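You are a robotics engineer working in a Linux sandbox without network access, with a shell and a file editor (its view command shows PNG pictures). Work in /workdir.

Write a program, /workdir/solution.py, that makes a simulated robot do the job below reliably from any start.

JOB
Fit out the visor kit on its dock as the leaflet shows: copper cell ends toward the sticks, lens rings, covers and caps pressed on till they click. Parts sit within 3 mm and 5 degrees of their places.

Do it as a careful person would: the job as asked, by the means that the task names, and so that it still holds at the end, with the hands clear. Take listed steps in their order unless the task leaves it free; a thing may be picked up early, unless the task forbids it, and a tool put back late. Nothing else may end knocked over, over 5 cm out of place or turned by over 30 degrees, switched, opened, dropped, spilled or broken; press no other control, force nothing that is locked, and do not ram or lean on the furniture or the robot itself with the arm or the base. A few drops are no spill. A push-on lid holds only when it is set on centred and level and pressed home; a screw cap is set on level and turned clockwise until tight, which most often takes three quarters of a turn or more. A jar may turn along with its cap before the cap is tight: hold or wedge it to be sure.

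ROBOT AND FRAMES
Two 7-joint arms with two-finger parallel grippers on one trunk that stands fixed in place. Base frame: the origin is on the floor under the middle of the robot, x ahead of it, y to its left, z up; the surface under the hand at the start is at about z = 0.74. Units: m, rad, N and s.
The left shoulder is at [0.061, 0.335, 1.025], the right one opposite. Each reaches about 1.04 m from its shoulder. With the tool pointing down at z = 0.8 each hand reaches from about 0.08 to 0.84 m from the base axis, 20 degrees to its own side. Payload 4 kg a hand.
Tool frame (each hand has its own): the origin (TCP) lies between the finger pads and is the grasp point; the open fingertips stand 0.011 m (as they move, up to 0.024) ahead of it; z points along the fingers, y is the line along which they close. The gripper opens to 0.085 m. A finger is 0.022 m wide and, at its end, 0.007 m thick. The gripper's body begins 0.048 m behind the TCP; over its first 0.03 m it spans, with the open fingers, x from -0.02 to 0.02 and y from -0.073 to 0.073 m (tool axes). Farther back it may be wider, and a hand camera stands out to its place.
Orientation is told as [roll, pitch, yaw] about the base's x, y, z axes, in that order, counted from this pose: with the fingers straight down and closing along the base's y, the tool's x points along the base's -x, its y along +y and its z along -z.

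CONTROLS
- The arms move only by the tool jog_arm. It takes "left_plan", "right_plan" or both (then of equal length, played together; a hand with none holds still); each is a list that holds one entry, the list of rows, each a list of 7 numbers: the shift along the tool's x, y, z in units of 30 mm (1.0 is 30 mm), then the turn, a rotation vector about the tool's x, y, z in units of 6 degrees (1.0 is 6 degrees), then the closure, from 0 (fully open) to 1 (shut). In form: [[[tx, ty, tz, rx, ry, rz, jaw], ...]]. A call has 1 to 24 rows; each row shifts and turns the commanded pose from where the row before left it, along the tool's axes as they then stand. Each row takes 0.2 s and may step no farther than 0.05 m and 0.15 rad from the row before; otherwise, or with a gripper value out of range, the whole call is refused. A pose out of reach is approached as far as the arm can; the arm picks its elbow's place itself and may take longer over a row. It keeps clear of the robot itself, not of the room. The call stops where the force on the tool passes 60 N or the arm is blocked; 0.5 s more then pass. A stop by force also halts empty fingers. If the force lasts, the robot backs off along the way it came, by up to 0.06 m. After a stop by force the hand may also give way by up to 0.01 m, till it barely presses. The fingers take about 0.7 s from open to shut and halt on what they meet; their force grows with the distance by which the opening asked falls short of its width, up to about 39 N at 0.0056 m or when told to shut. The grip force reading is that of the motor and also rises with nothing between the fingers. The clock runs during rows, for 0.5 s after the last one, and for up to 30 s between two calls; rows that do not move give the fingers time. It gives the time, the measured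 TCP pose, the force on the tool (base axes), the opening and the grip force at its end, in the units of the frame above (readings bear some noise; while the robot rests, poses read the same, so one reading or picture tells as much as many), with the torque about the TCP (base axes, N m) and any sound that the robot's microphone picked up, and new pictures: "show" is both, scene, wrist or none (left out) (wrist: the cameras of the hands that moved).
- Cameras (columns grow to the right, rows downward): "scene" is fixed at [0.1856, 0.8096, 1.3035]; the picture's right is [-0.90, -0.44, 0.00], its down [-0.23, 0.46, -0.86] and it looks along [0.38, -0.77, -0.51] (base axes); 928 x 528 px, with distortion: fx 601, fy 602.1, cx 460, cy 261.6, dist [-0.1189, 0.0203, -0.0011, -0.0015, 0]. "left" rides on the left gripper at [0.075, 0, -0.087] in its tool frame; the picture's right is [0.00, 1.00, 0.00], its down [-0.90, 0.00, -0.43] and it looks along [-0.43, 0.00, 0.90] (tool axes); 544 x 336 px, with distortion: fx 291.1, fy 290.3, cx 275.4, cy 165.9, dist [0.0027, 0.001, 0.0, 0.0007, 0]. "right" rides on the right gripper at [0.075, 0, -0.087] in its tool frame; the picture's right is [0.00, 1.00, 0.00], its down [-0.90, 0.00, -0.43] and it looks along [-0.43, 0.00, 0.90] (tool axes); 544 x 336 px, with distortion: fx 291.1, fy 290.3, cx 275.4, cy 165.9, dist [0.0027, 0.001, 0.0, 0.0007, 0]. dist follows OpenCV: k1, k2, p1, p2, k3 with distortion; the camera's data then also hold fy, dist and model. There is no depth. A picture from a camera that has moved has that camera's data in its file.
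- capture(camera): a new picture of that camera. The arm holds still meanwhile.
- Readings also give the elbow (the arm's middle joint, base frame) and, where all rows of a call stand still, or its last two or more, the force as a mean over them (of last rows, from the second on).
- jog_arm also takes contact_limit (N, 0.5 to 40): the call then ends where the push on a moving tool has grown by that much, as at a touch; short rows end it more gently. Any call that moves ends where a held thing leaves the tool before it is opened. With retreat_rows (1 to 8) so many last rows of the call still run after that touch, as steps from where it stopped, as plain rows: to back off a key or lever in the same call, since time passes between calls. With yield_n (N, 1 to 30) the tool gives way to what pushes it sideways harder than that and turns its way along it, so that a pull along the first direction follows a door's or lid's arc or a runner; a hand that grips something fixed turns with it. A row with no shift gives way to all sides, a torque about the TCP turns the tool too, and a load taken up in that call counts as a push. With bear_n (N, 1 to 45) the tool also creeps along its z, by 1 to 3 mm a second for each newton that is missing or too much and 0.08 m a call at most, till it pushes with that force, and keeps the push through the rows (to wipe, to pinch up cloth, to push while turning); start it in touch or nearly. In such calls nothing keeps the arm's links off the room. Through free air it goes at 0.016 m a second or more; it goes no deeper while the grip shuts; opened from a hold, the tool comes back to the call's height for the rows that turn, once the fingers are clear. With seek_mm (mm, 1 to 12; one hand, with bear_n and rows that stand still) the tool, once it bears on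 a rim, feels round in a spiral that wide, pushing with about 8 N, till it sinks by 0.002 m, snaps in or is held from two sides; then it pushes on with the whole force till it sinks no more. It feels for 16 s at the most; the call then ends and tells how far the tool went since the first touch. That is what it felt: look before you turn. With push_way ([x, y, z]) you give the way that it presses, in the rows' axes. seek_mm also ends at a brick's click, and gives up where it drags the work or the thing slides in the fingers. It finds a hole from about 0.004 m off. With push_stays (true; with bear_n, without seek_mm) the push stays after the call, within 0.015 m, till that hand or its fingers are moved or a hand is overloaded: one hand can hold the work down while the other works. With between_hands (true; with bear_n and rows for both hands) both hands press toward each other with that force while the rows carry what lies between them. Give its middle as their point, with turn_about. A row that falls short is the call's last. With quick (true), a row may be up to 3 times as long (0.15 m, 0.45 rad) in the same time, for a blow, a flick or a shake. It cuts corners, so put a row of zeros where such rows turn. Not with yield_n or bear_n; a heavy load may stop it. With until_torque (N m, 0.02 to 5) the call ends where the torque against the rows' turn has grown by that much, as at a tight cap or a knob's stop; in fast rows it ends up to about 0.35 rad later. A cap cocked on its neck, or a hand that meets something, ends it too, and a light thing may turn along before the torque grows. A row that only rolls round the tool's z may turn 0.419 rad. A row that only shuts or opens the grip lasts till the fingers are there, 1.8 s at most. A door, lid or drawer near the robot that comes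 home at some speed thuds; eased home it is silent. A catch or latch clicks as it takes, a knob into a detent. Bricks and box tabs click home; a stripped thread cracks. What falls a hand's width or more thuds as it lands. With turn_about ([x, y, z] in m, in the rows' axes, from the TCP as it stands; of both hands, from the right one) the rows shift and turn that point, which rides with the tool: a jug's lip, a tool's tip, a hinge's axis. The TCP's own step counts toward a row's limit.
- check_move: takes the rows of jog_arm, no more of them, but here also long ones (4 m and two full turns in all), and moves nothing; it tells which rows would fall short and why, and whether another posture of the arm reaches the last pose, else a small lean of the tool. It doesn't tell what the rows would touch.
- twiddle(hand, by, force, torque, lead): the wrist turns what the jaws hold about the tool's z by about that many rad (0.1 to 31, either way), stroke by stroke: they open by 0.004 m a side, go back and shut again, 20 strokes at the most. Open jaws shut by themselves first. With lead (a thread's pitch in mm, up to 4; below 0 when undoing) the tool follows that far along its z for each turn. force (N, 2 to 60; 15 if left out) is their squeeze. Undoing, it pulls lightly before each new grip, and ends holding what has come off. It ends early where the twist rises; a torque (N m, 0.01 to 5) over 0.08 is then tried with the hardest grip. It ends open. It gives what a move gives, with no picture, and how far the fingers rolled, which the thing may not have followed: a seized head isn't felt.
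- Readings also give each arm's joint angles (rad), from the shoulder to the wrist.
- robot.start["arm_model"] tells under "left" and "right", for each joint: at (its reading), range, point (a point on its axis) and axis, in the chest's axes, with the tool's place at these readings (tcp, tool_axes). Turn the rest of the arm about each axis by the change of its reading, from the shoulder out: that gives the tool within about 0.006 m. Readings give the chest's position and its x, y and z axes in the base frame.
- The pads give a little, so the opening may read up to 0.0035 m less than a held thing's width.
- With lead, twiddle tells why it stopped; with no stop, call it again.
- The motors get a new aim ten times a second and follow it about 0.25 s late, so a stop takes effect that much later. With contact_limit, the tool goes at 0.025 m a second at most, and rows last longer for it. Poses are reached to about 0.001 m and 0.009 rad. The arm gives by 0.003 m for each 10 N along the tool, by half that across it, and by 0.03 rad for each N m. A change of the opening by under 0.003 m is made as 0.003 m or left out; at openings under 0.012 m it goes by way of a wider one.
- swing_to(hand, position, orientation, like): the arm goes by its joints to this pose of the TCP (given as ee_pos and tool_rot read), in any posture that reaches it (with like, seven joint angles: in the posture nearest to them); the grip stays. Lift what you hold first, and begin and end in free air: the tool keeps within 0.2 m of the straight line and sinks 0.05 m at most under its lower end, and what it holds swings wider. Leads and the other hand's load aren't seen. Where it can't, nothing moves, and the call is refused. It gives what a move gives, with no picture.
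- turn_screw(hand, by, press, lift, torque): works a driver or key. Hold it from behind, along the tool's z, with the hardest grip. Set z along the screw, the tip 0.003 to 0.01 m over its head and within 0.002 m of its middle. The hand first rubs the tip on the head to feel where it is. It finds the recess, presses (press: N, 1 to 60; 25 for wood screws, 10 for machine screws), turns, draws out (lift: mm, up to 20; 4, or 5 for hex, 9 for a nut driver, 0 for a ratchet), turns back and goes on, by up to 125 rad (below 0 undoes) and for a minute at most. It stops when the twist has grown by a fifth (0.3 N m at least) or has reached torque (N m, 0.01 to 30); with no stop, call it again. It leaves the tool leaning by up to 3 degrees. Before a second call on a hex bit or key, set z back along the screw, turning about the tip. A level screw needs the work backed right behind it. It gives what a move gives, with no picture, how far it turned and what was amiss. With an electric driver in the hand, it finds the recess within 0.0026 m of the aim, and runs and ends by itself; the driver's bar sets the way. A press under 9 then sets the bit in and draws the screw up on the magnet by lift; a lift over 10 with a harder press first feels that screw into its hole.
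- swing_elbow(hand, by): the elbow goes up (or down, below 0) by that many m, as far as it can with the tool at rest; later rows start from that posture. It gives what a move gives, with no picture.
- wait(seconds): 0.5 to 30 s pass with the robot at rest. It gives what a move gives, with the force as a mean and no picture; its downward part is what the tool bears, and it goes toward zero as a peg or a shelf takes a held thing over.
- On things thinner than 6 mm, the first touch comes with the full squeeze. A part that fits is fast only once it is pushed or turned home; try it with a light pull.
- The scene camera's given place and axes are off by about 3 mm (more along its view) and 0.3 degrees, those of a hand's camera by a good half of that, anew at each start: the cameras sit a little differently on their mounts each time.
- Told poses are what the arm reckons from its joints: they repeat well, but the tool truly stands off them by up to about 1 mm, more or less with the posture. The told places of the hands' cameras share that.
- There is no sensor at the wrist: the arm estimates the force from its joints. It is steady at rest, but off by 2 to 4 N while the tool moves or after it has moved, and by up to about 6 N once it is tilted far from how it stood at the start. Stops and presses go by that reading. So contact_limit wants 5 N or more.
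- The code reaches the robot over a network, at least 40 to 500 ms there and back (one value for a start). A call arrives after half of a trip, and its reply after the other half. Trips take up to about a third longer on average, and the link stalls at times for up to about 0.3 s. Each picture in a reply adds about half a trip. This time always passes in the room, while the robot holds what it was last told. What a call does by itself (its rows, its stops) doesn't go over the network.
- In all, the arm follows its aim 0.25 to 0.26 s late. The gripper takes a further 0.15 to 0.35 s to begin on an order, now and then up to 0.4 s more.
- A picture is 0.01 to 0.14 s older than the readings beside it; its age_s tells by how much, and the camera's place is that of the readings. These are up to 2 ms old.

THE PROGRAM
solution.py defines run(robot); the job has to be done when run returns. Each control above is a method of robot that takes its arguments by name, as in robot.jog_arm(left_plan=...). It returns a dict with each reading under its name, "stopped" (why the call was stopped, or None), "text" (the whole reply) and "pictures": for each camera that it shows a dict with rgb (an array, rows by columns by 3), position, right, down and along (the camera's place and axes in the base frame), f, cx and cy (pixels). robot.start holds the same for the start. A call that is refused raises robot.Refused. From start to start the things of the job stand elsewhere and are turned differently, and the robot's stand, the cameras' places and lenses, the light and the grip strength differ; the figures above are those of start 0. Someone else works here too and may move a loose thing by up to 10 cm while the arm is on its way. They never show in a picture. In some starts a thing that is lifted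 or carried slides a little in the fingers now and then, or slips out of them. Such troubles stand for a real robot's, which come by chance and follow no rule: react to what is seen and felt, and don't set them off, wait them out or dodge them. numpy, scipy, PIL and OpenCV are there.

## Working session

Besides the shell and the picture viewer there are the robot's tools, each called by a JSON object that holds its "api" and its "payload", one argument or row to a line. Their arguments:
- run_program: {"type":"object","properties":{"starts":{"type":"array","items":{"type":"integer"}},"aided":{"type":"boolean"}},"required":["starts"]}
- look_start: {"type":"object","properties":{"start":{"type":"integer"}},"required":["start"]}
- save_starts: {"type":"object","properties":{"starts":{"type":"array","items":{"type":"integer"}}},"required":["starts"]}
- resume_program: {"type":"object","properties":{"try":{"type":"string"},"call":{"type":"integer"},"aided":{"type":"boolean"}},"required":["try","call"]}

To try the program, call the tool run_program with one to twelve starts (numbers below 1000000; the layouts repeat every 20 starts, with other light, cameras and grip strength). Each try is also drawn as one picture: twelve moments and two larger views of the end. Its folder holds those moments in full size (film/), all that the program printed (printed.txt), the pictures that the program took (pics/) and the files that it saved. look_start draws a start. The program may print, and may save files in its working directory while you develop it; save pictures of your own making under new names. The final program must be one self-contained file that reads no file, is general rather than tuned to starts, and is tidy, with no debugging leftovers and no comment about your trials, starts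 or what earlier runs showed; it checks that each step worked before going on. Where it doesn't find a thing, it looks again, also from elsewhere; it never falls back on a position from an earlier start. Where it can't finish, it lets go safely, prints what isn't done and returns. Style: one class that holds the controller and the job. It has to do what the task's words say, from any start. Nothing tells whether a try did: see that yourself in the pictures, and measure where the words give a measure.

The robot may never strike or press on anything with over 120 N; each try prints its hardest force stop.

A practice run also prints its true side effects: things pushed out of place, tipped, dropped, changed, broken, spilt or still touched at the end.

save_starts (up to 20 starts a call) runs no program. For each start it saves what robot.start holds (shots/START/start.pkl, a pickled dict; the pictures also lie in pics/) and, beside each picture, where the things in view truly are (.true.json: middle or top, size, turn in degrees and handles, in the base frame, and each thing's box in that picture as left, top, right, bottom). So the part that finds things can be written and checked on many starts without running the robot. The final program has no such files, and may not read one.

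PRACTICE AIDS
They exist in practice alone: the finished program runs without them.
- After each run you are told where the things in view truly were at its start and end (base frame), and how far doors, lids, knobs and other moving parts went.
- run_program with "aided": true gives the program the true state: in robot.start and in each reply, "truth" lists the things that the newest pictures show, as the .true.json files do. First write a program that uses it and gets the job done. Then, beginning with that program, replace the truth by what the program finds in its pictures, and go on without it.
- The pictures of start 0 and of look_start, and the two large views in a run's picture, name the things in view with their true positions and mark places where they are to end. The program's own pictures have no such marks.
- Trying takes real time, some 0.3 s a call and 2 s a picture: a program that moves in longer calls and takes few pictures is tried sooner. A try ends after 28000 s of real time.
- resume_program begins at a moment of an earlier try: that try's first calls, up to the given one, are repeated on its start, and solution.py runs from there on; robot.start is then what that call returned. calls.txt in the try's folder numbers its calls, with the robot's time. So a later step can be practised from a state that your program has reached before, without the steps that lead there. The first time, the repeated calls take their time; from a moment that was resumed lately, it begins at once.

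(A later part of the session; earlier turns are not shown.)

```bash
cd /workdir && sed -n 1,480p src/f_job.py
```

```text
class VisorKit:
    """The controller and the job."""

    def __init__(self, robot):
        self.robot = robot
        self.state = robot.start
        self.mount = {hand: CAMERA_IN_TOOL for hand in HANDS}
        self.bias = {hand: np.zeros(3) for hand in HANDS}
        self.tool = {hand: self.reading(hand) for hand in HANDS}
        self.jaws = {hand: WIDE_OPEN for hand in HANDS}
        self.hold = None
        self.clicked = False
        self.mirages = []
        self.board = new_thing("board")
        self.room = [new_thing("slab", frame(UP * TABLE_TOP)),
                     new_thing("slab", frame(SHOULDERS["right"] - (0, 0.14, 0), turn([-np.pi / 2, 0, 0])))]
        self.dock = new_thing("dock")
        self.parts = [new_thing(name) for name, host, places, *_ in STEPS
                      for _ in range(len(places) * (2 if host == "wand" else 1))]
        self.seats = [Record(name=name, host=host, poses=seated_poses(name.split()[-1], place), depth=depth * MM,
                             clicks=clicks, done=False)
                      for name, kind, places, depth, clicks in STEPS
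                      for host in [self.dock, *self.parts] if host.kind == kind for place in places]

    # Moving

    def reading(self, hand):
        axes = Rotation.from_euler("xyz", self.state[f"{hand}_tool_rot"]).as_matrix() @ POINTING_DOWN
        return frame(np.array(self.state[f"{hand}_ee_pos"]) - self.bias[hand], axes)

    def call(self, hand, control, /, **arguments):
        """Runs a control and notes what it reports; returns why it stopped early, or an empty text."""
        self.state = control(**arguments)
        self.tool[hand] = self.reading(hand)
        self.clicked |= any(word in str(self.state.get("heard")) for word in ("snap", "click"))
        if self.hold and self.state[f"{self.hold.hand}_opening"] < self.hold.width - 0.007:
            part = self.give_up_hold()
            raise RuntimeError(f"the {part.name} slipped out of the fingers")
        return self.state["stopped"] or ("out of reach" if "out of reach" in self.state["text"] else "")

    def follow(self, hand, poses, **options):
        """Moves the tool through the poses; returns why it stopped early, or an empty text."""
        closure = 1 - self.jaws[hand] / WIDE_OPEN
        while poses:
            batch, poses = poses[:24], poses[24:]
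            steps = [inverse(a) @ b for a, b in zip([self.tool[hand], *batch], batch)]
            rows = [np.r_[step[:3, 3] / 0.03, turn_vector(step) / np.radians(6), closure] for step in steps]
            stopped = self.call(hand, self.robot.jog_arm, **{f"{hand}_plan": [np.round(rows, 5).tolist()]}, **options)
            if "left the tool" in stopped:
                self.set_jaws(hand, self.jaws[hand])
                reached = np.argmin([np.abs(pose - self.tool[hand]).sum() for pose in batch])
                poses = between(self.tool[hand], batch[reached]) + batch[reached + 1:] + poses
            elif stopped:
                return stopped
        return ""

    def line(self, hand, goal, stride=0.04, **options):
        return self.follow(hand, between(self.tool[hand], goal, stride=stride), **options)

    def set_jaws(self, hand, opening):
        self.jaws[hand] = min(opening, WIDE_OPEN)
        self.follow(hand, [self.tool[hand]])

    def things(self, but=None):
        """Everything on the table whose place is known."""
        return [thing for thing in (self.board, self.dock, *self.parts) if thing.pose is not None and thing is not but]

    def headroom(self, hand, poses, opening=None):
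        """The least room that the hand and its load have at the poses."""
        points, margins = hand_points(round(self.hold.width if self.hold else opening or self.jaws[hand], 3))
        if self.hold:
            load = carry(self.hold.pose, self.hold.part.model.edges[::5, :3])
            points, margins = np.vstack([points, load]), np.r_[margins, np.zeros(len(load))]
        idle = new_thing("hand", self.tool[OTHER_HAND[hand]] @ frame(axes=turn([np.pi, 0, 0])))
        swept = np.vstack([carry(pose, points) for pose in poses])
        return (distance_to([idle, *self.room, *self.things()], swept) - np.tile(margins, len(poses))).min()

    def open_wide(self, hand):
        """Opens the empty hand fully, higher up if there is no room for that where it is."""
        if self.jaws[hand] < WIDE_OPEN:
            poses = [shifted(self.tool[hand], UP * lift) for lift in np.arange(0, 0.1, 0.015)]
            pose = next((pose for pose in poses if self.headroom(hand, [pose], WIDE_OPEN) > 0.012), poses[-1])
            if pose is not poses[0]:
                self.line(hand, pose)
            self.set_jaws(hand, WIDE_OPEN)

    def elbow_room(self, hand):
        """Lifts the elbow if it has wandered sideways; returns how far it then is from the walls."""
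        sideways = unit(np.cross(UP, wrist_of(self.tool[hand]) - SHOULDERS[hand]))
        for _ in range(2):
            if abs((self.state[f"{hand}_elbow"] - SHOULDERS[hand]) @ sideways) > 0.06:
                self.call(hand, self.robot.swing_elbow, hand=hand, by=0.3)
        return distance_to(self.room, np.array([self.state[f"{hand}_elbow"]]), 0.3)[0] - ELBOW_RADIUS

    def cross(self, hand, poses):
        """Follows a long way, in stretches too short for the elbow to wander into a wall."""
        while poses:
            room = self.elbow_room(hand)
            wrists = distance_to(self.room[-1:], np.array([wrist_of(pose) for pose in (self.tool[hand], *poses)]), 2.0)
            wander = np.cumsum(0.016 + np.maximum(-np.diff(wrists), 0))
            count = max(np.searchsorted(wander, room), 1)
            stopped = self.follow(hand, poses[:count])
            if stopped:
                raise RuntimeError(f"the {hand} hand was stopped on its way: {stopped}")
            poses = poses[count:]

    def crossing(self, hand, stops):
        """The poses of a way through the stops, or None if the arm can't follow it."""
        angles = [arm_angles(hand, stop, 0.08) for stop in stops]
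        if any(each is None for each in angles):
            return None
        poses = [stops[0]]
        for start, end, a, b in zip(stops, stops[1:], angles, angles[1:]):
            poses += between(start, end, HANDS[hand] * (b[6] - a[6]), 0.03)
        return poses if all(arm_angles(hand, pose, 0.08) is not None for pose in poses) else None

    def travel(self, hand, goal):
        """Goes up, across and down to the goal, no higher than the things on the way require."""
        start = self.tool[hand]
        for room, pull, height in product((0.014, 0.006, 0.0), (0, 0.15, 0.3), np.arange(0, 0.2, 0.02)):
            level = min(start[2, 3], goal[2, 3]) + height
            ends = [shifted(pose, UP * max(level - pose[2, 3], 0)) for pose in (start, goal)]
            inner = [shifted(pose, (SHOULDERS[hand] - pose[:3, 3]) * (1, 1, 0) * pull) for pose in ends] if pull else []
            across = self.crossing(hand, [ends[0], *inner, ends[1]])
            if across and self.headroom(hand, across) > room:
                rise = between(start, ends[0]) + ends[:1] if level > start[2, 3] + MM else []
                sink = ends[1:] + between(ends[1], goal) if level > goal[2, 3] + MM else []
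                self.cross(hand, rise + across[1:] + sink)
                return
        raise RuntimeError(f"the {hand} hand has no free way")

    def rest_pose(self, hand):
        return frame((0.38, 0.36 * HANDS[hand], 0.98), turn(UP * np.pi) @ POINTING_DOWN)

    def swing(self, hand, goal):
        """Goes by the joints to the posture with the elbow up."""
        orientation = Rotation.from_matrix(goal[:3, :3] @ POINTING_DOWN).as_euler("xyz")
        self.call(hand, self.robot.swing_to, hand=hand, position=goal[:3, 3].tolist(), orientation=orientation.tolist(),
                  like=arm_angles(hand, goal).tolist())

    def park(self, hand):
        rest = self.rest_pose(hand)
        if np.linalg.norm(self.tool[hand][:3, 3] - rest[:3, 3]) > 0.01:
            self.travel(hand, rest)

    # Looking

    def look(self, hand):
        picture = self.robot.capture(camera=hand)["pictures"][hand]
        view = make_view(picture, self.state[f"{hand}_opening"], self.mount[hand])
        self.bias[hand] += (self.reading(hand)[:3, 3] - view.tool[:3, 3]) / 2
        self.tool[hand] = view.tool
        return view

    def calibrate(self, hand, views):
        """Finds how the camera sits on the hand from where the open fingers show."""
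        model = Record(**vars(MODELS["jaws"]))
        model.edges = model.edges[model.edges[:, 1] < 0.022]
        view = Record(**vars(views[0]))
        view.image, view.pose, view.fingers = np.mean([each.image for each in views], axis=0), CAMERA_IN_TOOL, None
        jaws = frame(axes=turn([-np.pi / 2, 0, 0]))
        spread = (0.002,) * 3 + (0.003,) * 3
        pose, share = best_fit(fit_pose(model, shifted(jaws, shift), [view], spread, (8, 6, 4, 3, 2, 1.5), prior=jaws)
                               for shift in product((-3 * MM, 0, 3 * MM), repeat=3))
        self.note("calibrated", hand, (pose[:3, 3] / MM), share)  #DEV
        if share > 0.5:
            self.mount[hand] = jaws @ inverse(pose) @ CAMERA_IN_TOOL
            for each in views:
                each.pose = each.tool @ self.mount[hand]

    def sweep(self, hand, lean, xs, *ys):
        """Pictures of this hand's half of the table."""
        self.park(OTHER_HAND[hand])
        self.open_wide(hand)
        axes = turn([0, -lean, 0]) @ turn(UP * np.pi) @ POINTING_DOWN
        (near, far), (inner, outer) = xs, ys[hand == "right"]
        places = ((near, inner), (far, inner), (far, outer), (near, outer))
        poses = [frame(np.r_[place, 1.1] - axes @ CAMERA_IN_TOOL[:3, 3], axes) for place in places]
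        views = self.view_from(hand, [pose for pose in poses if self.is_free(hand, pose)])
        if self.mount[hand] is CAMERA_IN_TOOL:
            self.calibrate(hand, views)
        return views

    def furnish(self):
        """Places the leaflet behind the board and the wall on its right, for the arms to keep off."""
        self.room[1:] = [new_thing("leaflet", self.board.pose @ frame((0, 0.162, 0), turn([-0.47, 0, 0]))),
                         new_thing("slab", self.board.pose @ frame((0.605, 0, 0), turn([0, -np.pi / 2, 0])))]

    def move_to_pose(self, thing, pose):
        """Notes a thing's new pose, or None if it isn't on the table; what is seated on it goes along."""
        thing.pose = pose
        for part in self.parts:
            if part.seat and part.seat.host is thing:
                self.move_to_pose(part, None if pose is None else pose @ part.local)

    def surroundings(self, thing):
        """The known things other than this one and what is seated on it."""
        def rides(part):
            return part.seat is not None and (part.seat.host is thing or rides(part.seat.host))
        return [other for other in self.things(thing) if not rides(other)]

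    def supports(self, thing):
        """What a thing may lie on: the board and, once it has been handled, anything unlike itself."""
        return [other for other in self.surroundings(thing) if other is self.board or thing.handled and other.name != thing.name]

    def resting_poses(self, thing, pose):
        """The ways in which a thing could rest at that place, the nearest first."""
        supports, poses = self.supports(thing), []

        def floor(points):
            ceiling = np.maximum(points[:, 2] + 5 * MM, max(middle_of(thing, pose)[2], TABLE_TOP + 0.01))
            return floor_height(supports, points, ceiling)

        for nudge in np.array([(1, 1), (1, -1), (-1, 1), (-1, -1)]) * max(thing.model.half.max() / 12, 2 * MM):
            rest = settle(thing, pose, floor, nudge)
            if all(np.linalg.norm((rest - other)[2, :3]) > 0.02 for other in poses):
                poses.append(rest)
        return sorted(poses, key=lambda rest: np.linalg.norm((rest - pose)[2, :3]))

    def refine(self, thing, guess, views, reach):
        """Fits a thing as resting on its supports, or freely if that explains the pictures far better."""
        others, reaches = self.surroundings(thing), np.geomspace(reach, 1.5, 6)

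        def fit_resting(pose):
            for stage in np.split(reaches, 3):
                pose, share = fit_pose(thing.model, self.resting_poses(thing, pose)[0], views, LEVEL, stage, others)
            return pose, share

        free, free_share = fit_pose(thing.model, guess, views, LOOSE, reaches, others)
        starts = self.resting_poses(thing, guess) + self.resting_poses(thing, free)[:1]
        fits = [fit_resting(start) for start in starts]
        floors = floor_height([self.board], carry(free, thing.model.edges[:, :3]))
        if 0.7 < np.mean(floors == floors.min()) < 1:
            fits.append(fit_pose(thing.model, levelled(thing, free, floors.min()), views, LEVEL, reaches, others))
        pose, share = best_fit(fits)
        raised = middle_of(thing, free)[2] - middle_of(thing, starts[-1])[2]
        self.note("   refine", thing.name, free_share, [round(f[1], 2) for f in fits], np.degrees(np.linalg.norm(pose[2, :3] - free[2, :3])), (middle_of(thing, free) - middle_of(thing, pose)) / MM)  #DEV
        if raised > -1.5 * MM and free_share > share + 0.15:
            pose, share = free, free_share - 0.1
        return unrolled(thing, pose), share

    def is_vacant(self, points, radius):
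        """Whether a part of that radius could lie at the points: on the table, in front of the leaflet."""
        local = carry(inverse(self.board.pose), points)
        along, ahead = np.abs(local[..., 0]), local[..., 1]
        return (along < 0.57) & (ahead > -0.36) & ((ahead + radius < 0.163) | (along > 0.28))

    def judge(self, thing, guess, views):
        """Fits a thing from a guess; returns the pose, and how well that explains the pictures."""
        middle, others = middle_of(thing, guess), self.things(thing)
        near = [view for view in views if in_sight(view, carry(guess, thing.model.edges[::9, :3]), []).mean() > 0.2]
        if not near:
            return guess, 0
        pixel = min(np.linalg.norm(view.pose[:3, 3] - middle) / view.focal[0] for view in near)
        reach = np.clip((3 * MM + thing.model.half.max() / 25) / pixel, 4, 10)
        pose, share = self.refine(thing, guess, near, reach)
        score = share * colour_match(thing, pose, near, others) ** 0.7
        middle = middle_of(thing, pose)
        score *= distance_to([other for other in others if other.name == thing.name], middle[None])[0] > 6 * MM
        fixed = [other for other in self.surroundings(thing) if other.seat or other is self.dock]
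        score *= max(1 - 5 * np.mean(distance_to(fixed, carry(pose, thing.model.edges[:, :3])) < -4 * MM), 0)
        score *= 0.75 ** sum(name == thing.name and np.linalg.norm(at - middle) < 0.015 for name, at in self.mirages)
        self.note("  cand", thing.name, share, score, middle_of(thing, pose) / MM, pose[2, :3])  #DEV
        return pose, score

    def search(self, thing, views):
        """The best pose of a thing in the pictures, and its score."""
        best = self.search_as(thing, views, USUAL.get(thing.kind, [FLAT]), 8, (None, 0))
        if thing.handled:
            best = self.search_as(thing, views, FALLEN.get(thing.kind, []), 8, best)
            for attitude in LEANING if best[1] < SURE and thing.kind != "cap" else ():
                best = self.search_as(thing, views, [attitude], 3, best)
        if best[1] > 0.15 and (thing.kind == "cap" or thing.kind in ROUND and thing.handled and best[1] < SURE):
            best = self.try_attitudes(thing, *best, views)
        return self.polish(thing, *best, views)

    def search_as(self, thing, views, attitudes, tries, best):
        """Tries to better a pair of pose and score with the thing lying in one of the attitudes."""
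        others = [other for other in self.surroundings(thing) if other is not self.board]
        covers = [other for other in others if other.kind == "visor" and not thing.handled]

        def allowed(points):
            room = distance_to(others, points.reshape(-1, 3) + UP * 0.007, 0.007).reshape(points.shape[:2])
            return self.is_vacant(points, thing.model.half[:2].min()) & (room > 0.006)

        peaks = [peak for attitude in attitudes
                 for peak in likely_poses(thing.name, attitude, views, self.supports(thing), covers, allowed, 6)]
        peaks.sort(key=lambda peak: -peak[0])
        for coarse, guess in peaks[:tries]:
            if coarse < max(0.15, 0.7 * peaks[0][0] * (best[1] > 0.5)):
                break
            self.note(" peak", coarse)  #DEV
            for angle in (0, np.pi) if thing.kind in ("dock", "visor", "pad") else (0,):
                best = best_fit([best, self.judge(thing, spun(thing, guess, guess[:3, 2] * angle), views)])
        return best

    def try_attitudes(self, thing, pose, score, views):
        """Tries a round part at its place standing either way up, and lying or leaning in every direction."""
        tilts = (-90,) if score > SURE or not thing.handled else (-55, -90, -125)
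        angles = [FLAT, OVER, *product(tilts, [0], range(0, 360, 30))]
        ways = Rotation.from_euler("xyz", angles, degrees=True).as_matrix()
        guesses = [frame(middle_of(thing, pose), way) @ frame(-thing.model.middle) for way in ways]
        return best_fit([(pose, score)] + [self.judge(thing, guess, views) for guess in guesses])

    def polish(self, thing, pose, score, views):
        """Tries a middling match again from a little to each side and, if the thing may have fallen, turned over."""
        if not 0.15 < score < SURE:
            return pose, score
        steps = resting_frame(thing, pose)[:3, :2].T * max(thing.model.half.max() / 15, 3 * MM)
        guesses = [shifted(pose, step) for step in (*steps, *-steps)]
        guesses += [spun(thing, pose, axis * np.pi) for axis in pose[:3, :3].T if thing.handled]
        best = best_fit([(pose, score)] + [self.judge(thing, guess, views) for guess in guesses])
        return self.polish(thing, *best, views) if best[1] > score + 0.03 else best

    def find_board(self, views):
        """Fits the board to the edges of its colour, which shadows don't share."""
        hues = [Record(**{**vars(view), "image": 100 + 200 * view.shades[..., :2]}) for view in views]
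        spread, others = (0.005, 0.005, 0.0002, 1e-4, 1e-4, 0.02), self.things(self.board)
        self.board.pose, share = best_fit(fit_pose(self.board.model, guess, hues, spread, things=others)
                                          for guess in likely_boards(views))
        self.note("FOUND", "board", share, self.board.pose[:3, 3] / MM)  #DEV

    def find_all(self, views, enough):
        """Checks the loose things' places and searches for those that aren't there; returns those not found."""
        loose = [part for part in self.parts if not part.seat]
        loose = [self.dock, *sorted(loose, key=lambda part: (part.kind == "cover", -part.model.half.max()))]
        known = [(None, 0) if thing.pose is None else self.judge(thing, thing.pose, views) for thing in loose]
        for thing, (_, score) in zip(loose[1:], known[1:]):
            if score < 0.5:
                self.move_to_pose(thing, None)
        for thing, (pose, score) in zip(loose, known):
            if score < 0.5:
                pose, score = best_fit([(pose, score + 0.05), self.search(thing, views)])
            self.note("FOUND", thing.name, score, pose is not None and middle_of(thing, pose) / MM, pose is not None and pose[2, :3])  #DEV
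            if score > enough:
                self.move_to_pose(thing, pose)
        return [thing for thing in loose if thing.pose is None]

    def find_strays(self, views):
        """Takes a part that merely lies in its seat for loose again if it shows clearly somewhere else."""
        for part in self.parts:
            if part.seat and part.pose is not None and not needs_pressing(part.seat):
                here = self.score_in_place(part, views)
                pose, score = self.search(part, views) if here < FOUND else (None, 0)
                self.note("FOUND in seat", part.name, here, score)  #DEV
                if score > max(here + 0.15, 0.35) and not lies_in(part, pose, part.seat):
                    part.seat.done, part.seat = False, None
                    self.move_to_pose(part, pose)

    def score_in_place(self, thing, views):
        """How well the pictures bear out that a thing is where it was."""
        others = self.things(thing)
        pose, share = fit_pose(thing.model, thing.pose, views, SEATED, (4, 3, 2, 1.5), others)
        return share * colour_match(thing, pose, views, others) ** 0.5

    def survey(self, least):
        """Looks over the table in at least so many rounds, and in further ones until everything is found."""
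        views = []
        for count, sweep in enumerate(SWEEPS, 1):
            views += [view for hand in HANDS for view in self.sweep(hand, *sweep)]
            if count < min(least, len(SWEEPS)):
                continue
            is_first = self.board.pose is None
            self.find_board(views)
            if is_first:
                self.furnish()
            missing = self.find_all(views, FOUND if count < len(SWEEPS) else FAINT)
            if not missing:
                break
            for thing in missing:
                thing.handled = thing is not self.dock
        self.find_strays(views)

    def relocate(self, part, views):
        """Finds the part in pictures from close by; returns whether it is there."""
        pose, score = self.judge(part, part.pose, views)
        if score < SURE or part.kind == "cap" or part.handled:
            pose, score = best_fit([(pose, score + 0.05), self.search(part, views)])
        self.note("relocated", part.name, score, (middle_of(part, pose) - middle_of(part)) / MM, pose[2, :3])  #DEV
        if score > FOUND:
            self.move_to_pose(part, right_way_round(part, pose, views))
        return score > FOUND

    def is_free(self, hand, tool):
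        return arm_angles(hand, tool) is not None and self.headroom(hand, [tool]) > 0.016

    def lookout(self, hand, tool, height):
        """Two poses to look from: one off to the side, then one straight over the tool pose."""
        over = max((shifted(tool, UP * lift) for lift in np.arange(height, 0.2, 0.015)),
                   key=lambda pose: (arm_angles(hand, pose, 0.04) is not None, round(min(self.headroom(hand, [pose]), 0.016), 3)))
        inward = unit((SHOULDERS[hand] - over[:3, 3]) * (1, 1, 0))
        sides = sorted((tool[:3, 1], -tool[:3, 1]), key=lambda side: -side @ inward)
        for lift, side in product((0.03, 0.06, 0.09), (*sides, inward)):
            aside = shifted(over, UP * lift + side * (1, 1, 0) * 0.055)
            if self.is_free(hand, aside):
                return [aside, over]
        return [over]

    def view_from(self, hand, poses):
        views = []
        for pose in poses:
            self.travel(hand, pose)
            views.append(self.look(hand))
        return views

    def refit_host(self, host, views):
        """Measures the place of the thing that is to take a part; if it has shifted, so has the dock."""
        def fit(shift):
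            guess = shifted(host.pose, (*shift, 0))
            return fit_pose(host.model, guess, views, SEATED, things=self.things(host))

        pose, share = fit((0, 0))
        if share < SURE:
            pose, share = best_fit(map(fit, product(np.arange(-10, 11, 5) * MM, repeat=2)))
        shift = middle_of(host, pose) - middle_of(host)
        self.note("host", host.name, shift / MM, np.degrees(turn_vector(pose @ inverse(host.pose))), share)  #DEV
        if share < FOUND:
            raise RuntimeError(f"the {host.name} is not where it was")
        if np.linalg.norm(shift) > 3 * MM:
            self.move_to_pose(self.dock, shifted(self.dock.pose, shift * (1, 1, 0)))
        self.move_to_pose(host, pose)
        if host.seat:
            host.local = inverse(host.seat.host.pose) @ pose

    def check_hold(self, views):
        """Measures how the part sits between the fingers, and whether it has slid or drooped."""
        hold, part = self.hold, self.hold.part
        near = [Record(**{**vars(view), "pose": self.mount[hold.hand], "tool": np.eye(4), "load": []}) for view in views]

        def fit(x, z, droop, pitch, spread):
            guess = frame((x * MM, 0, z * MM), turn([droop, pitch, 0])) @ hold.pose
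            return fit_pose(part.model, guess, near, spread, (8, 6, 4, 3, 2, 1.5, 1.5))

        fits = [fit(0, 0, 0, 0, GRIPPED)]
        pitches = np.arange(-2, 3) * min(6 * MM / part.model.half.max(), 0.35)
        droops = (-0.18, -0.09, 0.09, 0.18) if part.kind == "pad" else ()
        slides = [*product([0], range(-12, 10, 4), [0], pitches), *product([0], (0, 5), droops, pitches[1:4])]
        fits += [fit(*slide, SLID) for slide in (slides if fits[0][1] < 0.7 else [(0, 0, 0, 0)])]
        fits += [fit(x, 0, 0, 0, GRIPPED) for x in (-6, 6) if fits[0][1] < 0.7]
        colours = np.array([colour_match(part, views[-1].tool @ pose, views[-1:], []) + 0.01 for pose, _ in fits])
        scores = [share for _, share in fits] * (colours / colours.max()) ** 0.7
        scores[0] += 0.1
        pose = fits[scores.argmax()][0]
        self.note("hold", (middle_of(part, pose) - middle_of(part, hold.pose)) / MM, np.degrees(turn_vector(pose @ inverse(hold.pose))), scores[0] - 0.1, "SLID" if scores.argmax() else "or", 0, 0, scores[1:].max())  #DEV
        if scores.max() < FOUND:
            raise RuntimeError(f"the {part.name} does not sit as it was gripped")
        hold.pose = pose
        for view in views:
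            view.load = [Record(model=part.model, pose=view.tool @ hold.pose)]

    # Planning

    def effort(self, hand, tool, opening, obstacles):
        """How awkward it is to have the fingers there; infinite if they can't be."""
        lean = tilt_of(-tool[:3, 2])
        angles = [arm_angles(hand, shifted(tool, UP * lift)) for lift in (0, 0.12)]
        if lean > 1.05 or angles[0] is None or angles[1] is None:
            return np.inf
        points, margins = hand_points(round(min(opening, WIDE_OPEN), 3))
        points = carry(tool, points)
        room = (distance_to(obstacles, points, 0.012) - margins).min()
        if room < 0.7 * MM:
            return np.inf
        side_room = (distance_to(obstacles, points + UP * 4 * MM, 0.012) - margins).min()
        strain = max(abs(angles[0][6]) - 2.3, 0) + 2 * max(0.5 - angles[1][3], 0) + 4 * max(-HANDS[hand] * tool[1, 3] - 0.15, 0)
        strain += 30 * (0.11 - distance_to(self.room, wrist_of(tool)[None], 0.11)[0])
        return 1.5 * lean + 0.2 * lean * np.sign(-tool[2, 0]) + strain + max(5 * MM - side_room, 0) / (2.5 * MM) + max(1.5 * MM - room, 0) / MM

    def detour(self, hand, tool):
        """The cost of taking the hand from where it is to a pose."""
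        change = inverse(self.tool[hand]) @ tool
        return 0.15 * np.linalg.norm(turn_vector(change)) + np.linalg.norm(change[:3, 3])

    def plan(self, part, goals):
        """The best hand and grip to bring the part to one of goals(grip), which yields (dislike, pose, seat)."""
        best, known = None, {}

        def effort(hand, tool, opening, obstacles):
```

```bash
cd /workdir && sed -n 481,960p src/f_job.py
```

```text
            key = hand, opening, (tool.round(4) + 0.0).tobytes()
            if key not in known:
                known[key] = self.effort(hand, tool, opening, obstacles)
            return known[key]

        chance = np.random.default_rng(part.troubles)
        grips = [(dislike + 0.4 * part.troubles * chance.random(), grip, width) for dislike, grip, width in grips_on(part)]
        grips.sort(key=lambda grip: grip[0] + 3 * tilt_of(-(part.pose @ grip[1])[:3, 2]))
        for hand in HANDS:
            parked = new_thing("hand", self.rest_pose(OTHER_HAND[hand]) @ frame((0, 0, 0.2), turn([np.pi, 0, 0])))
            around = [parked, *self.room, *self.surroundings(part)]
            for dislike, grip, width in grips:
                tool = part.pose @ grip
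                cost = dislike + self.detour(hand, tool)
                if best and cost + 1.3 * tilt_of(-tool[:3, 2]) >= best.cost:
                    continue
                pick, gap = min((effort(hand, tool, width + gap, [part, *around]) + extra, gap)
                                for gap, extra in ((0.014, 0), (0.008, 0.3), (0.005, 0.9)))
                pick = max(pick, effort(hand, tool, width - 0.002, around)) if pick < np.inf else pick
                if pick == np.inf:
                    continue
                for extra, goal, seat in goals(grip):
                    total = cost + pick + extra
                    end = goal @ grip
                    if best and total + 1.3 * tilt_of(-end[:3, 2]) >= best.cost:
                        continue
                    if part.kind == "cell" and seat:
                        end = shifted(end, UP * 0.01)
                    total += effort(hand, end, width + 0.006, around)
                    if total < (best.cost if best else np.inf):
                        best = Record(cost=total, hand=hand, grip=grip, width=width, gap=gap, goal=goal, seat=seat)
        return best

    def seat_goals(self, seats):
        goals = [(0, seat.host.pose @ pose, seat) for seat in seats for pose in seat.poses]
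        return lambda grip: goals

    def free_spots(self, part):
        """Level places near the robot with room for the fingers and the part, or a large part's middle; best first."""
        radius = min(np.linalg.norm(part.model.half[:2] if is_upright(part) else part.model.half), 0.044)
        ring = outline(1, 1, 1, 0.3)[0]
        spots = []
        for x, y in product(np.arange(0.33 + radius, 0.82, 0.015), np.arange(-0.36, 0.37, 0.03)):
            floors = floor_height([self.board], (x, y) + ring * (radius + 0.012))
            floor = floors.max()
            around = np.vstack([np.insert((x, y) + ring * r, 2, floor + 0.007, axis=1)
                                for r in np.linspace(0, radius + 0.027, 6)])
            if np.ptp(floors) < MM and distance_to(self.surroundings(part), around).min() > 0.006:
                spots.append(np.array([x, y, floor]))
        spots.sort(key=lambda spot: np.hypot(spot[0] - 0.42, spot[1]) + 0.3 * np.linalg.norm(spot - middle_of(part)))
        chosen = []
        for spot in spots:
            if all(np.linalg.norm(spot - other) > 0.06 for other in chosen):
                chosen.append(spot)
        return chosen[:10]

    def has_room(self, part, pose):
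        """Whether the whole part would lie on level ground there, clear of everything else."""
        points = carry(pose, part.model.edges[::4, :3])
        others = [other for other in self.surroundings(part) if other is not self.board]
        is_level = np.ptp(floor_height([self.board], points)) < MM and points[:, 0].min() > 0.32
        return is_level and distance_to(others, points).min() > 0.012

    def spot_goals(self, part, spots, turns=()):
        """Poses of the part set down at the spots, as it lies or tipped toward upright by one of the turns.

        A part that is left lying has its top end toward the robot or the side, where a hand gets at it."""
        rest = (inverse(resting_frame(part, part.pose)) @ part.pose)[:3, :3]
        up, points = own_up(part.kind), part.model.edges[:, :3] - part.model.middle

        def tips(closing):
            if not turns:
                return [np.zeros(3)]
            if abs(closing @ rest @ up) > 0.5:
                return [np.cross(rest @ up, UP) * TOPPLING]
            balance = np.degrees(np.arctan2((points @ rest.T @ np.cross(closing, UP)).max(), (points @ rest[2]).max()))
            return [closing * angle * way for angle in turns if angle > balance + 7 for way in (1, -1)]

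        def goals(grip):
            for tip in tips(rest @ grip[:3, 1]):
                angle, axes = np.linalg.norm(tip), turn(np.radians(tip)) @ rest
                if angle and (axes @ up)[2] < (rest @ up)[2] + 0.45:
                    continue
                for (rank, spot), yaw in product(enumerate(spots), np.arange(12) * np.pi / 6):
                    goal = frame(spot - UP * (points @ axes[2]).min(), turn(UP * yaw) @ axes) @ frame(-part.model.middle)
                    toward = goal[0, :3] @ up
                    is_handy = angle or abs((axes @ up)[2]) > 0.5 or -0.8 < toward < -0.2
                    if is_handy and (part.model.half.max() < 0.05 or self.has_room(part, goal)):
                        yield 0.1 * rank + round(90 - angle) % 90 / 25 + max(toward, 0), goal, None
        return goals

    def progress(self, part, seats):
        """The best plan that seats the part or, if it isn't upright, tips it toward that."""
        if is_upright(part):
            return self.plan(part, self.seat_goals(seats))
        return self.plan(part, self.spot_goals(part, self.free_spots(part), TIPPING.get(part.kind, TIPPING["other"])))

    def next_move(self, part, seats):
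        """A plan that makes progress if there is a good one, else one to a free spot from where there is.

        Without seats, a plan that only takes the part out of the way."""
        if not seats:
            spots = [spot for spot in self.free_spots(part) if np.linalg.norm(spot - middle_of(part)) > 0.08]
            return self.plan(part, self.spot_goals(part, spots))
        best = self.progress(part, seats)
        for spot in self.free_spots(part) if best is None or best.cost > 3.8 else ():
            plan = self.plan(part, self.spot_goals(part, [spot]))
            if plan:
                there, part.pose = part.pose, plan.goal
                onward = self.progress(part, seats)
                part.pose = there
                if onward:
                    return best if best and best.cost < plan.cost + onward.cost + 1 else plan
        return best

    def lying_about(self, but):
        return [part for part in self.parts if part is not but and part.pose is not None and not part.seat]

    def occupant(self, part, seat):
        """Another loose part that takes up room in the seat, if any."""
        room = carry(seat.host.pose @ seat.poses[0], part.model.edges[:, :3])
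        inside = np.vstack([room, (room + room.mean(axis=0)) / 2])
        return next((other for other in self.lying_about(part) if distance_to([other], inside).min() < 0), None)

    def hindrance(self, part, seats):
        """The loose part without which there would be a move for this one, if any."""
        places = [middle_of(part), *(carry(seat.host.pose, seat.poses[0][:3, 3]) for seat in seats)]
        for other in self.lying_about(part):
            if distance_to([other], np.array(places), 0.12).min() < 0.12:
                there, other.pose = other.pose, None
                plan = self.next_move(part, seats)
                other.pose = there
                if plan and self.next_move(other, []):
                    return other
        return None

    def pressing_pose(self, part, opening):
        """The hand and tool pose that set the fingertips squarely on the middle of a seated part."""
        seat = part.seat
        top = middle_of(part, seat.poses[0]) + UP * abs(own_up(part.kind) @ part.model.half)
        options = []
        for hand, angle, pitch in product(HANDS, range(90, 450, 30 if part.kind in ("ring", "cap") else 180), (0, 8, -8, 16, -16)):
            lean = np.radians(pitch)
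            axes = turn(UP * np.radians(angle)) @ POINTING_DOWN @ turn([0, lean, 0])
            pinch = top + UP * (6 * abs(np.sin(lean)) + 6 * np.cos(lean) + 5) * MM
            tool = seat.host.pose @ frame(pinch - axes[:, 2] * (fingertip(opening) - 0.011), axes)
            cost = 3 * abs(lean) + self.detour(hand, tool)
            options.append((cost + self.effort(hand, shifted(tool, UP * 4 * MM), opening, self.room + self.things(part)), hand, tool))
        cost, hand, tool = min(options, key=lambda option: option[0])
        if cost == np.inf:
            raise RuntimeError(f"no finger gets at the {part.name}")
        return hand, tool

    # Handling

    def rise(self, hand, up=UP, by=0.045):
        self.line(hand, shifted(self.tool[hand], up * by), stride=0.015)

    def approach(self, part, seats, plan):
        """Looks at the part from over its grip, and plans anew, until plan and sight agree; None if they don't."""
        misses, doubts = 0, 0
        for _ in range(7):
            if plan is None:
                break
            hand, aimed = plan.hand, part.pose @ plan.grip
            self.note("plan", part.name, hand, plan.cost, plan.gap, bool(plan.seat), np.degrees(tilt_of(-aimed[:3, 2])), np.degrees(tilt_of(-(plan.goal @ plan.grip)[:3, 2])))  #DEV
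            self.park(OTHER_HAND[hand])
            self.open_wide(hand)
            views = self.view_from(hand, self.lookout(hand, aimed, 0.05 + part.model.half.max() / 2))
            if not self.relocate(part, views):
                misses += 1
                if misses < 2:
                    continue
                self.mirages.append((part.name, middle_of(part)))
                raise RuntimeError(f"the {part.name} is not where it was")
            plan = self.next_move(part, seats)
            if plan and plan.hand == hand and is_near(aimed, part.pose @ plan.grip):
                if self.hover(part, plan) or doubts:
                    return plan
                doubts += 1
        return None

    def hover(self, part, plan):
        """Takes the fingers to just over the grip; returns whether the part still lies there."""
        tool = part.pose @ plan.grip
        self.set_jaws(plan.hand, plan.width + plan.gap)
        self.line(plan.hand, shifted(tool, way_out(tool) * 0.04))
        score = self.score_in_place(part, [self.look(plan.hand)])
        self.note("hover", part.name, score)  #DEV
        return score > FOUND

    def pick_up(self, part, plan):
        hand, tool = plan.hand, part.pose @ plan.grip
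        up = way_out(tool)
        self.line(hand, tool, stride=0.005, contact_limit=8)
        if self.height_over(hand, tool, up) > 2.5 * MM:
            self.report(hand, tool, "met")  #DEV
            raise RuntimeError(f"the fingers met something at the {part.name}")
        self.set_jaws(hand, plan.width - 0.011 if plan.width > 0.025 else 0)
        opening = self.state[f"{hand}_opening"]
        self.note("gripped", opening, self.state[f"{hand}_grasp_force"], self.state[f"{hand}_contact_force"], (self.tool[hand][:3, 3] - tool[:3, 3]) / MM)  #DEV
        part.handled |= opening > self.jaws[hand] + 2 * MM
        if not -0.004 < opening - plan.width < 0.002:
            self.set_jaws(hand, max(opening, plan.width) + plan.gap)
            raise RuntimeError(f"the fingers missed the {part.name}")
        self.hold = Record(hand=hand, part=part, pose=inverse(plan.grip), width=plan.width, origin=part.pose)
        self.move_to_pose(part, None)
        self.clicked = part.pressed = False
        self.line(hand, shifted(self.tool[hand], up * 0.025), stride=0.01)

    def height_over(self, hand, tool, up):
        return (self.tool[hand][:3, 3] - tool[:3, 3]) @ up

    def give_up_hold(self):
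        """Notes that the held part is no longer held, and where it left the hand."""
        hold, self.hold = self.hold, None
        self.move_to_pose(hold.part, unrolled(hold.part, self.tool[hold.hand] @ hold.pose))
        return hold.part

    def let_go(self, up, by=0.045):
        hand, width = self.hold.hand, self.hold.width
        self.give_up_hold()
        self.set_jaws(hand, width + 0.006)
        self.rise(hand, up, by)

    def set_down(self, goal):
        """Lowers the held part to a pose until it touches, and leaves it there."""
        hand, part = self.hold.hand, self.hold.part
        tool = goal @ inverse(self.hold.pose)
        self.travel(hand, self.lookout(hand, tool, 0.02)[-1])
        self.line(hand, shifted(tool, -UP * 3 * MM), stride=0.003, contact_limit=6)
        self.report(hand, tool, "down")  #DEV
        if part.kind == "pad":
            self.let_go(-tool[:3, 2], 0.08)
        else:
            self.let_go(way_out(tool))
        self.move_to_pose(part, self.resting_poses(part, part.pose)[0])

    def dislodge(self, part):
        """Drags a part that no grip gets at with the shut fingertips, toward where there is most room."""
        others = [other for other in self.surroundings(part) if other is not self.board] + self.room[1:]
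        points, chance = carry(part.pose, spaced(part.model.edges[:, :3], 60)), np.random.default_rng(part.troubles)

        def room_toward(way):
            rooms = [distance_to(others, points + way * share, 0.015).mean() for share in (0.3, 0.6, 1)]
            return sum(rooms) + 3 * MM * chance.random() - (not self.is_vacant(middle_of(part) + 2 * way, 0.03))

        way = max((turn(UP * angle)[0] * 0.045 for angle in np.arange(16) * np.pi / 8), key=room_toward)
        options = []
        for hand, point, yaw in product(HANDS, points[points[:, 2] > middle_of(part)[2]], np.arange(6) * np.pi / 3):
            tool = frame(point + UP * fingertip(0), turn(UP * yaw) @ POINTING_DOWN)
            effort = sum(self.effort(hand, shifted(tool, way * share), 0, others) for share in (0, 0.5, 1))
            off_middle = np.linalg.norm((point - middle_of(part))[:2])
            options.append((effort / 3 + self.detour(hand, tool) + 40 * off_middle + chance.random(), hand, tool))
        cost, hand, tool = min(options, key=lambda option: option[0])
        self.note("DRAG", part.name, cost, hand, way, tool[:3, 3])  #DEV
        if cost < np.inf:
            part.handled = True
            self.reach_over(hand, tool, 0.0)
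            if self.line(hand, shifted(tool, -UP * 6 * MM), stride=0.003, contact_limit=6):
                self.follow(hand, between(self.tool[hand], shifted(self.tool[hand], way), stride=0.005), bear_n=6)
                self.report(hand, tool, "dragged")  #DEV
            self.rise(hand)

    def reach_over(self, hand, tool, opening):
        """Brings the empty hand to a little over a tool pose, with its fingers that far apart."""
        self.park(OTHER_HAND[hand])
        self.travel(hand, self.lookout(hand, tool, 0.03)[-1])
        self.set_jaws(hand, opening)

    def bear(self, hand, up, force, **options):
        """Pushes against the direction up with a force in N."""
        way = (-up @ self.tool[hand][:3, :3]).round(4).tolist()
        self.follow(hand, [self.tool[hand]] * 9, bear_n=force, push_way=way, **options)

    def ease_off(self, hand, up):
        self.bear(hand, up, 6)
        self.rise(hand, up, 3 * MM)

    def line_up(self, seat, local):
        """Holds the part just over its seat, by sight; returns the tool's pose with the part in the seat."""
        hand = self.hold.hand
        views = self.view_from(hand, self.lookout(hand, seat.host.pose @ local @ inverse(self.hold.pose), seat.depth + 0.03))
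        for gap in (0.008, 0.004):
            self.check_hold(views)
            self.refit_host(seat.host, views)
            tool = seat.host.pose @ local @ inverse(self.hold.pose)
            if arm_angles(hand, tool, 0.08) is None or tilt_of(-tool[:3, 2]) > 1.1:
                raise RuntimeError(f"the {seat.name} sits too far askew in the fingers")
            self.line(hand, shifted(tool, seat.host.pose[:3, 2] * (seat.depth + gap)), stride=0.005, contact_limit=8)
            if gap > 0.004:
                views.append(self.look(hand))
        return tool

    def finger_stop(self, seat, tool):
        """How far over the tool pose the fingers come down on the host."""
        points, up = carry(tool, hand_points(round(self.hold.width, 3))[0]), seat.host.pose[:3, 2]
        lifts = np.arange(0, 0.02, MM)
        return next((lift for lift in lifts if distance_to([seat.host], points + up * lift).min() > 0), lifts[-1])

    def push_in(self, seat, tool):
        """Lowers the held part into its seat and pushes; returns whether it went in as far as the fingers let it."""
        hand, up = self.hold.hand, seat.host.pose[:3, 2]
        stop = self.finger_stop(seat, tool)
        enough = seat.depth - MM if seat.name == "cell" else max(stop + 2.5 * MM, 3.5 * MM)

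        def is_in():
            return self.clicked or self.height_over(hand, tool, up) < enough

        self.line(hand, shifted(tool, -up * 0.002), stride=0.002, contact_limit=8)
        self.report(hand, tool, f"touch(stop{stop / MM:.0f})")  #DEV
        self.bear(hand, up, 12 if seat.clicks else 8)
        self.report(hand, tool, "press1")  #DEV
        if not is_in() and seat.name != "cell":
            self.bear(hand, up, 10, seek_mm=4)
            self.report(hand, tool, "seek")  #DEV
        went_in = is_in()
        for force in (22, 32) if seat.clicks and went_in and stop < 2 * MM else ():
            if not self.clicked:
                self.bear(hand, up, force)
                self.report(hand, tool, f"press{force}")  #DEV
        self.ease_off(hand, up)
        self.report(hand, tool, "eased")  #DEV
        return went_in or self.clicked

    def insert(self, plan):
        """Brings the held part into its seat, trying afresh if it catches, and lets go of it."""
        seat, part, up = plan.seat, self.hold.part, plan.seat.host.pose[:3, 2]
        local = inverse(seat.host.pose) @ plan.goal
        if not self.push_in(seat, self.line_up(seat, local)):
            self.rise(plan.hand, up, 0.02)
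            tool = self.line_up(seat, local)
            if not self.push_in(seat, tool) and self.height_over(plan.hand, tool, up) > seat.depth - MM:
                raise RuntimeError(f"the {part.name} does not go into its place")
        self.let_go(up)
        self.move_to_pose(part, seat.host.pose @ local)

    def press(self, part):
        """Presses a part that lies in its seat home with the fingertips; returns whether it went home."""
        seat, up = part.seat, part.seat.host.pose[:3, 2]
        opening = {"ring": 0.034, "cover": 0.01}.get(part.kind, 0.0)
        hand, tool = self.pressing_pose(part, opening)
        self.reach_over(hand, tool, opening)
        self.line(hand, shifted(tool, up * 0.02))
        self.line(hand, shifted(tool, -up * 0.002), stride=0.003, contact_limit=8)
        self.report(hand, tool, "ftouch")  #DEV
        for force in (15, 25, 35, 45) if self.height_over(hand, tool, up) < seat.depth + 2 * MM else ():
            if not self.clicked:
                self.bear(hand, up, force if seat.clicks else min(force, 40))
                self.report(hand, tool, f"fpress{force}")  #DEV
        self.ease_off(hand, up)
        self.report(hand, tool, "feased")  #DEV
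        is_down = self.height_over(hand, tool, up) < 3 * MM
        self.rise(hand, up)
        part.pressed = True
        return self.clicked if seat.clicks else is_down

    def inspect(self, part):
        """Looks at a seated part from two sides; returns its pose, and whether that is in its place."""
        seat = part.seat
        hand = min(HANDS, key=lambda name: np.linalg.norm(self.tool[name][:3, 3] - middle_of(part)))
        self.open_wide(hand)
        views = self.view_from(hand, self.lookout(hand, self.tool[hand], 0.015)[::-1])
        self.refit_host(seat.host, views)
        if part.kind == "cell":
            self.note("seated cell", colour_match(part, part.pose, views, self.things(part)))  #DEV
            return part.pose, colour_match(part, part.pose, views, self.things(part)) > FOUND
        pose, share = fit_pose(part.model, part.pose, views, (0.003,) * 3 + (0.1,) * 3, things=self.things(part))
        shift, angle = seat_error(part, pose, seat)
        self.note("seated", part.name, shift / MM, np.degrees(angle), share, self.clicked)  #DEV
        leeway = 2 if seat.clicks else 1
        return pose, share > FOUND and np.linalg.norm(shift) < 3 * MM * leeway and angle < np.radians(5) * leeway

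    def secure(self, part, seat):
        """Presses a part that lies in its seat home if it needs that; its click or a look tells that it sits."""
        part.seat, part.local = seat, inverse(seat.host.pose) @ part.pose
        try:
            is_home = self.clicked or not needs_pressing(seat) or self.press(part)
            pose, in_place = (None, True) if seat.clicks and is_home else self.inspect(part)
            seat.done = is_home and in_place
        finally:
            part.seat = seat if seat.done else None
        self.clicked = False
        if not seat.done:
            self.move_to_pose(part, pose)
            raise RuntimeError(f"the {part.name} does not sit right")

    def recover(self, troubles):
        """Puts back what is held, draws the hands clear and looks everything over, the more the more troubles."""
        for hand in HANDS:
            if self.tool[hand][2, 3] < TABLE_TOP + 0.13:
                self.rise(hand)
        if self.hold:
            self.set_down(self.hold.origin)
        self.survey(1 + troubles // 3)

    # The job

    def next_step(self):
        """The open seats of the leaflet's first unfinished step, and the part to go on with."""
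        seats = [seat for seat in self.seats if not seat.done]
        parts = [part for part in self.parts if seats and part.name == seats[0].name and not part.seat]
        part = min(parts, key=lambda part: part.troubles // 3, default=None)
        return part, [seat for seat in seats if seat.name == part.name]

    def advance(self, part, seats):
        """Takes a part one move nearer to sitting in one of the seats, or clears its way."""
        if part.pose is None or self.dock.pose is None:
            raise RuntimeError(f"the {part.name if part.pose is None else 'dock'} is nowhere to be seen")
        for seat, other in product(seats, self.lying_about(None)):
            is_stuck = seat.clicks and other.pressed and not self.clicked
            if other.name == part.name and lies_in(other, other.pose, seat) and not is_stuck:
                self.secure(other, seat)
                return
        free = [seat for seat in seats if not self.occupant(part, seat)]
        plan = self.next_move(part, free) if free else None
        if plan is None:
            other = self.hindrance(part, free) if free else self.occupant(part, seats[0])
            if other is not None:
                part, free, plan = other, [], self.next_move(other, [])
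        plan = self.approach(part, free, plan)
        if plan is None:
            self.dislodge(part)
            raise RuntimeError(f"no grip on the {part.name}")
        self.pick_up(part, plan)
        if plan.seat:
            self.insert(plan)
            self.secure(part, plan.seat)
        else:
            self.set_down(plan.goal)

    def work(self):
        """Goes through the leaflet, looking everything over at the start, after any trouble and at the end."""
        attempts, must_look = Counter(), True
        while must_look or self.next_step()[0]:
            part, seats = self.next_step()
            attempts[part and part.name] += 1
            if max(attempts.values()) > ATTEMPTS:
                return
            try:
                if must_look:
                    self.recover(part.troubles if part else 0)
                    part, seats = self.next_step()
                if part:
                    self.advance(part, seats)
                must_look = part is not None and not self.next_step()[0]
            except (RuntimeError, ValueError, self.robot.Refused) as trouble:
                print(f"Trying again: {trouble}.")
                self.note("TROUBLE", trouble)  #DEV
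                must_look = True
                if part:
                    part.troubles += 1

    def withdraw(self):
        """Lets go of anything held where it finds support, and takes both hands clear."""
        if self.hold:
            hand = self.hold.hand
            self.line(hand, shifted(self.tool[hand], -UP * 0.3), stride=0.005, contact_limit=6)
            self.let_go(UP)
        for hand in HANDS:
            self.park(hand)

    def run(self):
        try:
            for hand in reversed(HANDS):
                self.swing(hand, self.rest_pose(hand))
            self.work()
            self.withdraw()
        except (RuntimeError, ValueError, self.robot.Refused) as trouble:
            print(f"Stopped: {trouble}.")
        undone = [seat.name for seat in self.seats if not seat.done]
        print(f"Not done: {', '.join(undone)}." if undone else "The kit is fitted out.")


def run(robot):
    VisorKit(robot).run()
```

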